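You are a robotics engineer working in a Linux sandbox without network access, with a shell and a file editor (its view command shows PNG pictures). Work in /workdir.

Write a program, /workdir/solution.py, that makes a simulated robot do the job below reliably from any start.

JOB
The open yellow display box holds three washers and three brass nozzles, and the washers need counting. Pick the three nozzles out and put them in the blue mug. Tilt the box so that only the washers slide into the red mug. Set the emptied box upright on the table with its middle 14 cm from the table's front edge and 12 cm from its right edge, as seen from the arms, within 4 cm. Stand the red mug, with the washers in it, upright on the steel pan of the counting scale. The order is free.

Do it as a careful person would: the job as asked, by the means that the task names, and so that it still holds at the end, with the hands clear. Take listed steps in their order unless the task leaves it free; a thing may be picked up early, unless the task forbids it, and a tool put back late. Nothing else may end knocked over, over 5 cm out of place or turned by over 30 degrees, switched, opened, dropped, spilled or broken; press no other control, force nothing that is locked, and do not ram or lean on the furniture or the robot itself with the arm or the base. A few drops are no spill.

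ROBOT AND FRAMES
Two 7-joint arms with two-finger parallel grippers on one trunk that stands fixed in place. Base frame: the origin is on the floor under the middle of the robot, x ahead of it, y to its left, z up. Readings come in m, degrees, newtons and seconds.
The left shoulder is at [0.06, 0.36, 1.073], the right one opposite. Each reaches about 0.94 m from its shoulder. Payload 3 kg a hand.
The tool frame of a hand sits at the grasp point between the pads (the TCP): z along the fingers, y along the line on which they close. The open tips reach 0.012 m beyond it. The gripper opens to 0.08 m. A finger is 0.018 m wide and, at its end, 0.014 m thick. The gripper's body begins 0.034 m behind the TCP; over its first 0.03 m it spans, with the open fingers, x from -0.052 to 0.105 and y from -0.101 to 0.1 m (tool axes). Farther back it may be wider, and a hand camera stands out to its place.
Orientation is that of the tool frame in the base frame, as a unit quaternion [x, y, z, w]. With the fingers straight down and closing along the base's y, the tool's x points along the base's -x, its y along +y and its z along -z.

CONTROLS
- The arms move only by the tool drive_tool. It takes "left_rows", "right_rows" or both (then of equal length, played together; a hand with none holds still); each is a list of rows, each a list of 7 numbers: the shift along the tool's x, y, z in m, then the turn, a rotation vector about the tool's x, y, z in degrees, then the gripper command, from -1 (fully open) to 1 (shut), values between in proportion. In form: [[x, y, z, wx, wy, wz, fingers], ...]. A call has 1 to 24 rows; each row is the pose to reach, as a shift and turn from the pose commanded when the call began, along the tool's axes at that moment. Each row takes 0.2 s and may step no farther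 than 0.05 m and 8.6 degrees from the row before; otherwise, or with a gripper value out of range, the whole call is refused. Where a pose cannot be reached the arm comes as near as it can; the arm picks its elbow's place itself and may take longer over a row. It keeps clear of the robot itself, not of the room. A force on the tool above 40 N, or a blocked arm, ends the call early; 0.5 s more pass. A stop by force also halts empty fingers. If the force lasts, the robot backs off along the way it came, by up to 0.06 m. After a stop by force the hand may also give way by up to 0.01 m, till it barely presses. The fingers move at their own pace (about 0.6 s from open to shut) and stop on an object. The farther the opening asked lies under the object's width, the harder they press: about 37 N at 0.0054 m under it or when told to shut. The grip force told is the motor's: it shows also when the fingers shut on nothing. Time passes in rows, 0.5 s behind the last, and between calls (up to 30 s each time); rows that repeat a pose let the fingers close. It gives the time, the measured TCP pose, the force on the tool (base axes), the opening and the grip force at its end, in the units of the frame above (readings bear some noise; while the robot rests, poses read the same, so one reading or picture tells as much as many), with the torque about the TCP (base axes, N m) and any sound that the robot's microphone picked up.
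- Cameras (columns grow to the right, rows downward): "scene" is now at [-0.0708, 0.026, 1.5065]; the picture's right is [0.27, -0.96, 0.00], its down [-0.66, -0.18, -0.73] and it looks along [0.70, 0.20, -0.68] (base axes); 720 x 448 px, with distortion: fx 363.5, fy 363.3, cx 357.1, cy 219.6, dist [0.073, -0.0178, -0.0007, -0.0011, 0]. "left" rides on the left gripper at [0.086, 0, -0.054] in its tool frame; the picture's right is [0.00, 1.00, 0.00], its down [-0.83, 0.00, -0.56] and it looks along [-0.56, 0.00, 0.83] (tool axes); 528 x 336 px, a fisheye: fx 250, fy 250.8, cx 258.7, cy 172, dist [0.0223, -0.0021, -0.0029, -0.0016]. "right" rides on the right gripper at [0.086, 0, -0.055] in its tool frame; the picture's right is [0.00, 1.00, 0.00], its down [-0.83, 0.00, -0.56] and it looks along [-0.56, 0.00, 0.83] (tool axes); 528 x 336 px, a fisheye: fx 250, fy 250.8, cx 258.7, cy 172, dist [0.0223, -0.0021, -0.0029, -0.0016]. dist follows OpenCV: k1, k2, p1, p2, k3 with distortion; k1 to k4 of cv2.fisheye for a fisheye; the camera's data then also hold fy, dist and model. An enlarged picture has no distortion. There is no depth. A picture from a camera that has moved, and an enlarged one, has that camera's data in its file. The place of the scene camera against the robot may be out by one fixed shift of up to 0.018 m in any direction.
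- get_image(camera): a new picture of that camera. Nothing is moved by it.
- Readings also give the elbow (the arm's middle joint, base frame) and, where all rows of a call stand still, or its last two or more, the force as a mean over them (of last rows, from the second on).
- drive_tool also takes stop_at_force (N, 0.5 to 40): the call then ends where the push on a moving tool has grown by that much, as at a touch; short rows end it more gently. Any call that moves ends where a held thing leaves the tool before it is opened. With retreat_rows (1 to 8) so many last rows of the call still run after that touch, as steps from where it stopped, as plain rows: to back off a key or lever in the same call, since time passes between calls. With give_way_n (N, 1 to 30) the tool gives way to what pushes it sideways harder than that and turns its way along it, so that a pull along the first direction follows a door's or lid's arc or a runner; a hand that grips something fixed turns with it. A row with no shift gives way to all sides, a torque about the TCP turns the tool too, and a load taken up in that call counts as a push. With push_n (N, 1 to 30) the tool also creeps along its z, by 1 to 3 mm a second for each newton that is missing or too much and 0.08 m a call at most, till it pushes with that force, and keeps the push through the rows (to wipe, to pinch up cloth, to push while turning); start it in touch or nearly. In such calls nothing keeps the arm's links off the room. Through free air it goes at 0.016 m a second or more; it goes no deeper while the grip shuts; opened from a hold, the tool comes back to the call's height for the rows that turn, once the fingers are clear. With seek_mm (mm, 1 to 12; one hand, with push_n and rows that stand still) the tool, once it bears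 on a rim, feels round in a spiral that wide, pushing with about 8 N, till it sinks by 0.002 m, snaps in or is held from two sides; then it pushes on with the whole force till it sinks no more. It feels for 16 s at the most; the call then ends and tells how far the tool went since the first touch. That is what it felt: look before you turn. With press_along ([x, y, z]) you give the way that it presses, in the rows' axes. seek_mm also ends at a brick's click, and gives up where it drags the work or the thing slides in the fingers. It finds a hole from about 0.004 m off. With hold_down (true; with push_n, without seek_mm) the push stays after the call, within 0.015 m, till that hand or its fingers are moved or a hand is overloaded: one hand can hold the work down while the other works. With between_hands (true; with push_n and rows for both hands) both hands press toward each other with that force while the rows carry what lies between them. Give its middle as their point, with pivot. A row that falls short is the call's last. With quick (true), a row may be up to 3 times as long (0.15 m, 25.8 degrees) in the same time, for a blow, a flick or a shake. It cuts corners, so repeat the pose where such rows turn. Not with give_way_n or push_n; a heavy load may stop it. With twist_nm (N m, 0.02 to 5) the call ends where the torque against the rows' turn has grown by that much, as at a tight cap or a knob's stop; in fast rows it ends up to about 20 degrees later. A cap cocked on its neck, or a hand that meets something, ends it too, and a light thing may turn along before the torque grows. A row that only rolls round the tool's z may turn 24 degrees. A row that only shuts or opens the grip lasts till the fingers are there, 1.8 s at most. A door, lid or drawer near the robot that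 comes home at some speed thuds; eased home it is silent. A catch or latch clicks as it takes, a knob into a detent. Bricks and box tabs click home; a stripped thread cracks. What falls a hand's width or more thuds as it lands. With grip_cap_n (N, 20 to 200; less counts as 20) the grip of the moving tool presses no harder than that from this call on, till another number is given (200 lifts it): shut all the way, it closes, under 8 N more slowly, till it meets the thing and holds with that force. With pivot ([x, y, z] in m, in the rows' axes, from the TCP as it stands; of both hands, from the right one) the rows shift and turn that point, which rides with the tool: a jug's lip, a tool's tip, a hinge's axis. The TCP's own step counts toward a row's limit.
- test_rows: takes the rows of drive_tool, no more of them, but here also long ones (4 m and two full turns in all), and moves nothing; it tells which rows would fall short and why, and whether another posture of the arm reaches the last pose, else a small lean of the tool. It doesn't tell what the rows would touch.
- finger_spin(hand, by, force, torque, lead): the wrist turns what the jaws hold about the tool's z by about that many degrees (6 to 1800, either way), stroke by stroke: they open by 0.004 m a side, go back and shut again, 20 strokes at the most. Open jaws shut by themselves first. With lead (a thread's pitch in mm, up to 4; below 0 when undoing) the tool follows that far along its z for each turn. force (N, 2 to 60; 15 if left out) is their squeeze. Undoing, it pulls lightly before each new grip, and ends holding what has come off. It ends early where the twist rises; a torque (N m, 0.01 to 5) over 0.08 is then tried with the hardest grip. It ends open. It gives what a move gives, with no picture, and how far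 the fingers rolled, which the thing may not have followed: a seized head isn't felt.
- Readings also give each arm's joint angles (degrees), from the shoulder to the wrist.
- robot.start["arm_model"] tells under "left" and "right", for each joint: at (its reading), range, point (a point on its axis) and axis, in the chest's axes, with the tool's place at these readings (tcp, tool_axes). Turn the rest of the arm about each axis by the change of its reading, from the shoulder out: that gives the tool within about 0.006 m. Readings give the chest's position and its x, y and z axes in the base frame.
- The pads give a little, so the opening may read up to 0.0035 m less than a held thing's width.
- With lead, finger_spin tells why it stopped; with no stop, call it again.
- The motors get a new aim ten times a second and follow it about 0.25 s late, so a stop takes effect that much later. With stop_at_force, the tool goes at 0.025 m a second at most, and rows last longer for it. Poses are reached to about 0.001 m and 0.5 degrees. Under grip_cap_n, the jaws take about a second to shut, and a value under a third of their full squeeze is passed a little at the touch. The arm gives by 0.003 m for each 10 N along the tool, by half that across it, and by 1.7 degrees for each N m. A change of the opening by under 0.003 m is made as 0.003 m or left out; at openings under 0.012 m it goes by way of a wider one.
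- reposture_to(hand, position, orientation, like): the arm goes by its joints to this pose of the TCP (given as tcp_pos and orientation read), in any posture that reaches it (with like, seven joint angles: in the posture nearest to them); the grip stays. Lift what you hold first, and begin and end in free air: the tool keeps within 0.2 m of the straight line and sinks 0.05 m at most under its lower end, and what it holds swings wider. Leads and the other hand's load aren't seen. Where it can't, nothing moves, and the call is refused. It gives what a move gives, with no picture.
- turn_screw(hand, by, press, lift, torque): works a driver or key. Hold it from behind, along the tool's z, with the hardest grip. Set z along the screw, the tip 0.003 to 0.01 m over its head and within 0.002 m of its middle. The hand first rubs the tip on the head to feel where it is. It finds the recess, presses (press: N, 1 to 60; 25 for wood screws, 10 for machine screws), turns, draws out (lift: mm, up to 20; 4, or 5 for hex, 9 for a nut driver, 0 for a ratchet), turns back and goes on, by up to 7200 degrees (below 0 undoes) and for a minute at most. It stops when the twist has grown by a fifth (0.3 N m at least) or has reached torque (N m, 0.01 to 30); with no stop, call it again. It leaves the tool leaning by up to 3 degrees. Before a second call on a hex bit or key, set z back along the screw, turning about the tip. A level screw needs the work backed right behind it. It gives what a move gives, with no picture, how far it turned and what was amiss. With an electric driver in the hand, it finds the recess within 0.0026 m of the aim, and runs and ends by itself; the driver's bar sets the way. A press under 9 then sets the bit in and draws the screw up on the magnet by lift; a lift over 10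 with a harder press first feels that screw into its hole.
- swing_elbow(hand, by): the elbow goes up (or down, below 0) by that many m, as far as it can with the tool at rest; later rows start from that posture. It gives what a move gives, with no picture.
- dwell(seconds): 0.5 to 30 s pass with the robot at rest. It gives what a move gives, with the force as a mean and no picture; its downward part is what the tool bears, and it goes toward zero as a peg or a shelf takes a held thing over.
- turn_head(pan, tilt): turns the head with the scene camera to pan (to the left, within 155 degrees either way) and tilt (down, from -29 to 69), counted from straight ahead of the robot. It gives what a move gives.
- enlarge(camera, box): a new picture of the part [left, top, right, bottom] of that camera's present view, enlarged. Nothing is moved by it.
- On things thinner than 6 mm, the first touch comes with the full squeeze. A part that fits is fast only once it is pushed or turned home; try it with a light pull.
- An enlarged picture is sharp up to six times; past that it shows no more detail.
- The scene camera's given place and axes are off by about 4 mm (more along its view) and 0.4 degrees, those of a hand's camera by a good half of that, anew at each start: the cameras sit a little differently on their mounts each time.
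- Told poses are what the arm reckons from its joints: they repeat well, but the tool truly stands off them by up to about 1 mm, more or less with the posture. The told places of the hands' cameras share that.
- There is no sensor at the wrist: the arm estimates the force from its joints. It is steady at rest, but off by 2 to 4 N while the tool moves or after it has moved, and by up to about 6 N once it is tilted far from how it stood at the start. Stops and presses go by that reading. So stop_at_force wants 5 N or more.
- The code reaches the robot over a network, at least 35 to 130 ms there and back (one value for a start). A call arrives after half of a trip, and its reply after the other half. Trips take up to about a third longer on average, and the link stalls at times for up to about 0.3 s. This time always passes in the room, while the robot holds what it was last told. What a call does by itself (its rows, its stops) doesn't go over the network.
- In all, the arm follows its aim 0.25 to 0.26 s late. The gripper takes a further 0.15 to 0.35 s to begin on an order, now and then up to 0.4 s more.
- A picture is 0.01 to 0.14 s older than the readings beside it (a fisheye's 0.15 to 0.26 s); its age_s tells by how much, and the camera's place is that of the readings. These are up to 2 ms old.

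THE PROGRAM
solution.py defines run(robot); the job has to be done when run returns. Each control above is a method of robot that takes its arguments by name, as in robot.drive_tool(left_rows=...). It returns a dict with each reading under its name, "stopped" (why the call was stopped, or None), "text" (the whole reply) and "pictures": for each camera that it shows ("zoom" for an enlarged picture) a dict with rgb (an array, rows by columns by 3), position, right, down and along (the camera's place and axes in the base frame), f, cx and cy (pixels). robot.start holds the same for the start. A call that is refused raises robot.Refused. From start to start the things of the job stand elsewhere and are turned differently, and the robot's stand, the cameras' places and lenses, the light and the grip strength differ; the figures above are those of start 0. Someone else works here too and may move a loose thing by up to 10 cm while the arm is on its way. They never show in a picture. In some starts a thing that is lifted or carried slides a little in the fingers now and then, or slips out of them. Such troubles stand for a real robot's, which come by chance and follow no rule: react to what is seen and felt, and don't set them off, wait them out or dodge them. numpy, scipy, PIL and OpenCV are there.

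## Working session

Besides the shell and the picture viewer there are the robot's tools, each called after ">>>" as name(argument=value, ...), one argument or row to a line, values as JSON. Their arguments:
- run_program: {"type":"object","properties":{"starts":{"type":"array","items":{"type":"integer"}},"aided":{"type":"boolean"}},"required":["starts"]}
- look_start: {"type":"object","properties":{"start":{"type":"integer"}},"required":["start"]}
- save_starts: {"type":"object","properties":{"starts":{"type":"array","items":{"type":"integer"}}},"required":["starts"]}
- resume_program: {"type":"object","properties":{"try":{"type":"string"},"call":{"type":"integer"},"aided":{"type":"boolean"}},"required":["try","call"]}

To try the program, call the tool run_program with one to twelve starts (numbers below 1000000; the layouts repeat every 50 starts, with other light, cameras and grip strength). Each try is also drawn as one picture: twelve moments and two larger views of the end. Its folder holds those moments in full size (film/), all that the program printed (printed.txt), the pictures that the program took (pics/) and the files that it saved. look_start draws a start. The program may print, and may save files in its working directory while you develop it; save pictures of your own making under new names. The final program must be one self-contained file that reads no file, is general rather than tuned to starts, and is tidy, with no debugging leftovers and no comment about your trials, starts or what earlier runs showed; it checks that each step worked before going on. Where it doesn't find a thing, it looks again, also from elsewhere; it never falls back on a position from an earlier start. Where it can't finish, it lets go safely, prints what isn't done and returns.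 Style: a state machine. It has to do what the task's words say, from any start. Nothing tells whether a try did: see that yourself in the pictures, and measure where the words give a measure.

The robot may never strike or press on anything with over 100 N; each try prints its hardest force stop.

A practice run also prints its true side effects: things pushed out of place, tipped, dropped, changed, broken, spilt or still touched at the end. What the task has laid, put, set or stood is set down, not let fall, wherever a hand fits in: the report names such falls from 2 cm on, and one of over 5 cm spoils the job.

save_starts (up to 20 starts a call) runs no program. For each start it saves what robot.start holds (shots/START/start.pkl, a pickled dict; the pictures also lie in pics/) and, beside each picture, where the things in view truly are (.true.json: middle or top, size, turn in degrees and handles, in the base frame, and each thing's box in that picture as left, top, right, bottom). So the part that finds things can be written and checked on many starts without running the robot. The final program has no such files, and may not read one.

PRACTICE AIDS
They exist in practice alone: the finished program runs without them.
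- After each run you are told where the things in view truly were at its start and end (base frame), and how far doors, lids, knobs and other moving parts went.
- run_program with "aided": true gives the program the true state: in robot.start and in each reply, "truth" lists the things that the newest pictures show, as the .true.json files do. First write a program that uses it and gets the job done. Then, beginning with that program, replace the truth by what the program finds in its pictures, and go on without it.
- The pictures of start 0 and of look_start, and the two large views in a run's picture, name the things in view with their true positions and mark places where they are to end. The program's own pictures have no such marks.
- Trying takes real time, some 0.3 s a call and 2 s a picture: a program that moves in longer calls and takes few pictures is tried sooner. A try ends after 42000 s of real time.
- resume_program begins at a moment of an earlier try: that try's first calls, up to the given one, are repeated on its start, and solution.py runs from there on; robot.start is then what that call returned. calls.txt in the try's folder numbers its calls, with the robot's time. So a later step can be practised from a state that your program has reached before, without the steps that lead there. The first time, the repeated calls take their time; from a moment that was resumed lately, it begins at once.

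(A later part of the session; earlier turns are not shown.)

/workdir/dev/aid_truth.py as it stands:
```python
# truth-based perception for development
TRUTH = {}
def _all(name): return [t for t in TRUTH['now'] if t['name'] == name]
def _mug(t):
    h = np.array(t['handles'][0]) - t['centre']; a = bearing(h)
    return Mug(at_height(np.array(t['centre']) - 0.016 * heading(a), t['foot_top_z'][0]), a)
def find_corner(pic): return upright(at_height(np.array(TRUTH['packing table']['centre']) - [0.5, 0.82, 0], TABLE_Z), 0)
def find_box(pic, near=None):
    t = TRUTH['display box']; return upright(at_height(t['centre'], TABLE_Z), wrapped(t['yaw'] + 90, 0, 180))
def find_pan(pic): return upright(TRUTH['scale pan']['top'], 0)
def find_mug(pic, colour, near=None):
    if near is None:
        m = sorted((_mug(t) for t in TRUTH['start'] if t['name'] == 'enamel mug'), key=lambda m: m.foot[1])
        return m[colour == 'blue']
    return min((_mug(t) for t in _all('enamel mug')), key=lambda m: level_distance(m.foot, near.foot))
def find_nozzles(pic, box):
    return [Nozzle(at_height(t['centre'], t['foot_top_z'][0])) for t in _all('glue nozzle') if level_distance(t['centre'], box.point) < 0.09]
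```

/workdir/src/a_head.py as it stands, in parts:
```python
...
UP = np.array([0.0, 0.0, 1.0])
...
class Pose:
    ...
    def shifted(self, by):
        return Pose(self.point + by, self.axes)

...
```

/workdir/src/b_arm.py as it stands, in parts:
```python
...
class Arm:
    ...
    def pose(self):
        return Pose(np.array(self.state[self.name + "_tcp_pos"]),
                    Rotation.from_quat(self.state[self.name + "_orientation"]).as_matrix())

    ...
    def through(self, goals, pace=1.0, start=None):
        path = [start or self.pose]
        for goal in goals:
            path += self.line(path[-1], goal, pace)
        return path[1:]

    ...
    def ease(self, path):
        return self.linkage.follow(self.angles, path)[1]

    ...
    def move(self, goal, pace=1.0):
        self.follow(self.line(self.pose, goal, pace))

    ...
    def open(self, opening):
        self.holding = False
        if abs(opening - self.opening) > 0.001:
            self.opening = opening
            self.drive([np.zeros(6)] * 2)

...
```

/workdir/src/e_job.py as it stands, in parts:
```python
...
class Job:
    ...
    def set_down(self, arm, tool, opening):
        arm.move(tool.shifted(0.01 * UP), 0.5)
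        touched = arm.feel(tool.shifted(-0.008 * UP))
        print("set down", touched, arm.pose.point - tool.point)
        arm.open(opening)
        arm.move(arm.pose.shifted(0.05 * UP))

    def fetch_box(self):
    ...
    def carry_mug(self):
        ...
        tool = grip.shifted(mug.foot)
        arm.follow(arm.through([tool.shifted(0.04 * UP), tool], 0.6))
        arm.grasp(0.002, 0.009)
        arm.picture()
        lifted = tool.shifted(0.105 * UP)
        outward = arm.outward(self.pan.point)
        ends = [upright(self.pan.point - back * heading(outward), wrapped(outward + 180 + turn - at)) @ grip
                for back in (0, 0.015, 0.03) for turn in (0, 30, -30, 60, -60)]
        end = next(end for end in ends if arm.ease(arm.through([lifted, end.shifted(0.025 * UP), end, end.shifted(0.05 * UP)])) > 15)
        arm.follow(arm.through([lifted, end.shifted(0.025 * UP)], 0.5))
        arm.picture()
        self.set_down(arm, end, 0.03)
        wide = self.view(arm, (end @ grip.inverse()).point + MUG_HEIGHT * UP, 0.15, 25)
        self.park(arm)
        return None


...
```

>>> run_program(
  starts=[0],
  aided=true,
)

```text
start 0: the program crashed; ended at 253 s after 145 calls; force stops 0; side effects: none; picture: runs/007_start0/film.png
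truly, at the start (base frame, m): glue nozzle middle [0.775, -0.12, 0.766], turned 90.0 degrees; enamel mug middle [0.522, 0.468, 0.78], turned 42.0 degrees; glue nozzle middle [0.785, -0.16, 0.766], turned 90.0 degrees; glue nozzle middle [0.775, -0.2, 0.766], turned 90.0 degrees; display box middle [0.78, -0.16, 0.765], turned -90.0 degrees; enamel mug middle [0.471, 0.036, 0.78], turned -149.0 degrees; washer middle [0.815, -0.2, 0.745], turned 90.0 degrees; washer middle [0.745, -0.16, 0.745], turned 90.0 degrees; packing table middle [0.9, 0.52, 0.37], turned 90.0 degrees; scale pan top [0.875, 0.14, 0.82], turned -90.0 degrees; counting scale article dial middle [0.72, 0.245, 0.801], turned to 0.0 degrees (shut 0.0, open 120.0); counting scale tare button middle [0.704, 0.14, 0.796], slid to -0.0 (shut 0.0, open 0.004); counting scale power switch middle [0.69, 0.025, 0.804], turned to -0.0 degrees (shut 0.0, open 56.0); counting scale pan middle [0.875, 0.14, 0.819], slid to 0.0015 (shut 0.0, open 0.016)
truly, at the end (base frame, m): enamel mug middle [0.52, 0.464, 0.78], turned 42.0 degrees; glue nozzle middle [0.515, 0.467, 0.766], turned 107.0 degrees; display box middle [0.541, -0.18, 0.765], turned -90.0 degrees; enamel mug middle [0.863, 0.132, 0.86], turned -150.0 degrees; washer middle [0.888, 0.108, 0.836], turned 19.0 degrees; washer middle [0.885, 0.128, 0.825], turned -47.0 degrees; washer middle [0.899, 0.148, 0.836], turned 20.0 degrees; packing table middle [0.9, 0.52, 0.37], turned 90.0 degrees; scale pan top [0.875, 0.14, 0.819], turned -90.0 degrees; counting scale pan middle [0.875, 0.14, 0.818], slid to 0.0023 (shut 0.0, open 0.016); counting scale tare button middle [0.704, 0.14, 0.796], slid to -0.0 (shut 0.0, open 0.004); counting scale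 article dial middle [0.72, 0.245, 0.801], turned to 0.0 degrees (shut 0.0, open 120.0); counting scale power switch middle [0.69, 0.025, 0.804], turned to -0.0 degrees (shut 0.0, open 56.0); glue stick middle [0.95, 0.37, 0.792], turned -117.0 degrees; blister pack middle [0.99, -0.05, 0.756], turned -89.0 degrees; glue stick middle [0.95, 0.42, 0.792], turned -117.0 degrees
truly, parts that move: counting scale article dial turns from 0 (shut) to 120 (open) degrees: 0 at the start, 0 to 0 on the way, 0 at the end; counting scale tare button slides from 0 (shut) to 4 (open) mm: -0 at the start, -0 to -0 on the way, -0 at the end; counting scale power switch turns from 0 (shut) to 56 (open) degrees: -0 at the start, -0 to -0 on the way, -0 at the end; counting scale pan slides from 0 (shut) to 16 (open) mm: 1.5 at the start, 1.5 to 3.2 on the way, 2.3 at the end; bag sealer time dial turns from 0 (shut) to 140 (open) degrees: 0 at the start, 0 to 0 on the way, 0 at the end; table carton back flap turns from 90 (shut) to -30 (open) degrees: 90 at the start, 90 to 90 on the way, 90 at the end
state survey 1.1
state fetch_box 6.8
set down True [-0.0006  0.0005  0.0003]
state move_nozzle 37.9
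nozzle width 0.009
in mug False [4.89097486e-05 5.59704399e-05 4.11349657e-05] 0.008
state move_nozzle 76.4
nozzle width 0.009
in mug False [-0.00027941 -0.00090484  0.00014113] 0.0083
state move_nozzle 112.0
nozzle width 0.0093
in mug False [0.0001736  0.00037381 0.00034113] 0.008
state move_nozzle 153.2
state pour 159.6
pour plan 59.26568852329949 [0.059 0.045 0.039] -141.61676776497012
brink [ -1.3   7.7  48.4 135.1 -92.3  68.6   5.3]
tilt 98 [  10.4   20.    49.6  134.6 -100.2   98.4   10.7] None
tilt 104 [  15.9   24.9   47.4  133.2 -102.3  107.8   11.8] None
tilt 110 [  21.1   29.3   45.1  131.9 -104.   116.    12.6] None
tilt 116 [  26.5   34.3   41.9  130.  -106.   124.1   13.5] None
tilt 122 [  31.3   38.7   38.8  128.  -107.5  130.7   13.3] None
set down True [ 0.0007 -0.0004  0.0002]
state carry_mug 226.2
set down True [ 0.00095249 -0.00096317 -0.0013    ]
   note 145 253.1 ['left hand out of reach, approached as far as the arm can: row 3 (row 3: the arm is stretched; short by 0.011 m and 0.0 degrees)']
Traceback (most recent call last):
  File "solution.py", line 781, in run
    try: _run(p)
         ~~~~^^^
  File "solution.py", line 753, in run
    Job(robot).run()
    ~~~~~~~~~~~~~~^^
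  File "solution.py", line 532, in run
    state = state()
  File "solution.py", line 746, in carry_mug
    self.set_down(arm, end, 0.03)
    ~~~~~~~~~~~~~^^^^^^^^^^^^^^^^
  File "solution.py", line 592, in set_down
    arm.move(arm.pose.shifted(0.08 * UP))
    ~~~~~~~~^^^^^^^^^^^^^^^^^^^^^^^^^^^^^
  File "solution.py", line 361, in move
    self.follow(self.line(self.pose, goal, pace))
    ~~~~~~~~~~~^^^^^^^^^^^^^^^^^^^^^^^^^^^^^^^^^^
  File "solution.py", line 357, in follow
    if self.play(path):
       ~~~~~~~~~^^^^^^
  File "solution.py", line 353, in play
    raise Setback(f"the {self.name} arm fell short")
<run_path>.Setback: the left arm fell short
```

```bash
cd /workdir; python3 - <<'E'
s=open('src/e_job.py').read()
s=s.replace("arm.ease(arm.through([lifted, end.shifted(0.025 * UP), end])) > 15)","arm.ease(arm.through([lifted, end.shifted(0.025 * UP), end, end.shifted(0.05 * UP)])) > 15)")
s=s.replace("arm.move(arm.pose.shifted(0.08 * UP))\n","arm.move(arm.pose.shifted(0.05 * UP))\n")
open('src/e_job.py','w').write(s)
E
cat src/a_head.py src/b_arm.py src/c_pic.py dev/aid_truth.py src/e_job.py dev/aid_log.py > solution.py; python3 -c "import solution"; ls runs/007_start0/pics/*.png | xargs -n1 basename | tr '\n' ' '; cd runs/007_start0/pics; python3 ../../../dev/mont.py 6 0.62 $(ls *.png | grep -v '^000' | grep -v scene | sed -n '1,13p;23,50p')
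```

```text
000_left.png 000_right.png 000_scene.png 004_right.png 005_left.png 006_scene.png 008_left.png 012_right.png 016_right.png 020_right.png 022_right.png 033_left.png 034_zoom.png 037_left.png 041_left.png 045_left.png 055_left.png 056_zoom.png 060_left.png 061_zoom.png 064_left.png 068_left.png 072_left.png 081_left.png 082_zoom.png 086_left.png 087_zoom.png 091_left.png 094_left.png 098_left.png 108_left.png 109_zoom.png 113_left.png 114_zoom.png 116_left.png 120_left.png 123_left.png 127_left.png 129_left.png 130_scene.png 132_right.png 133_zoom.png 140_left.png 145_left.png 153_left.png 154_zoom.png 156_left.png 157_zoom.png 159_left.png 163_left.png 166_left.png 170_left.png 
```

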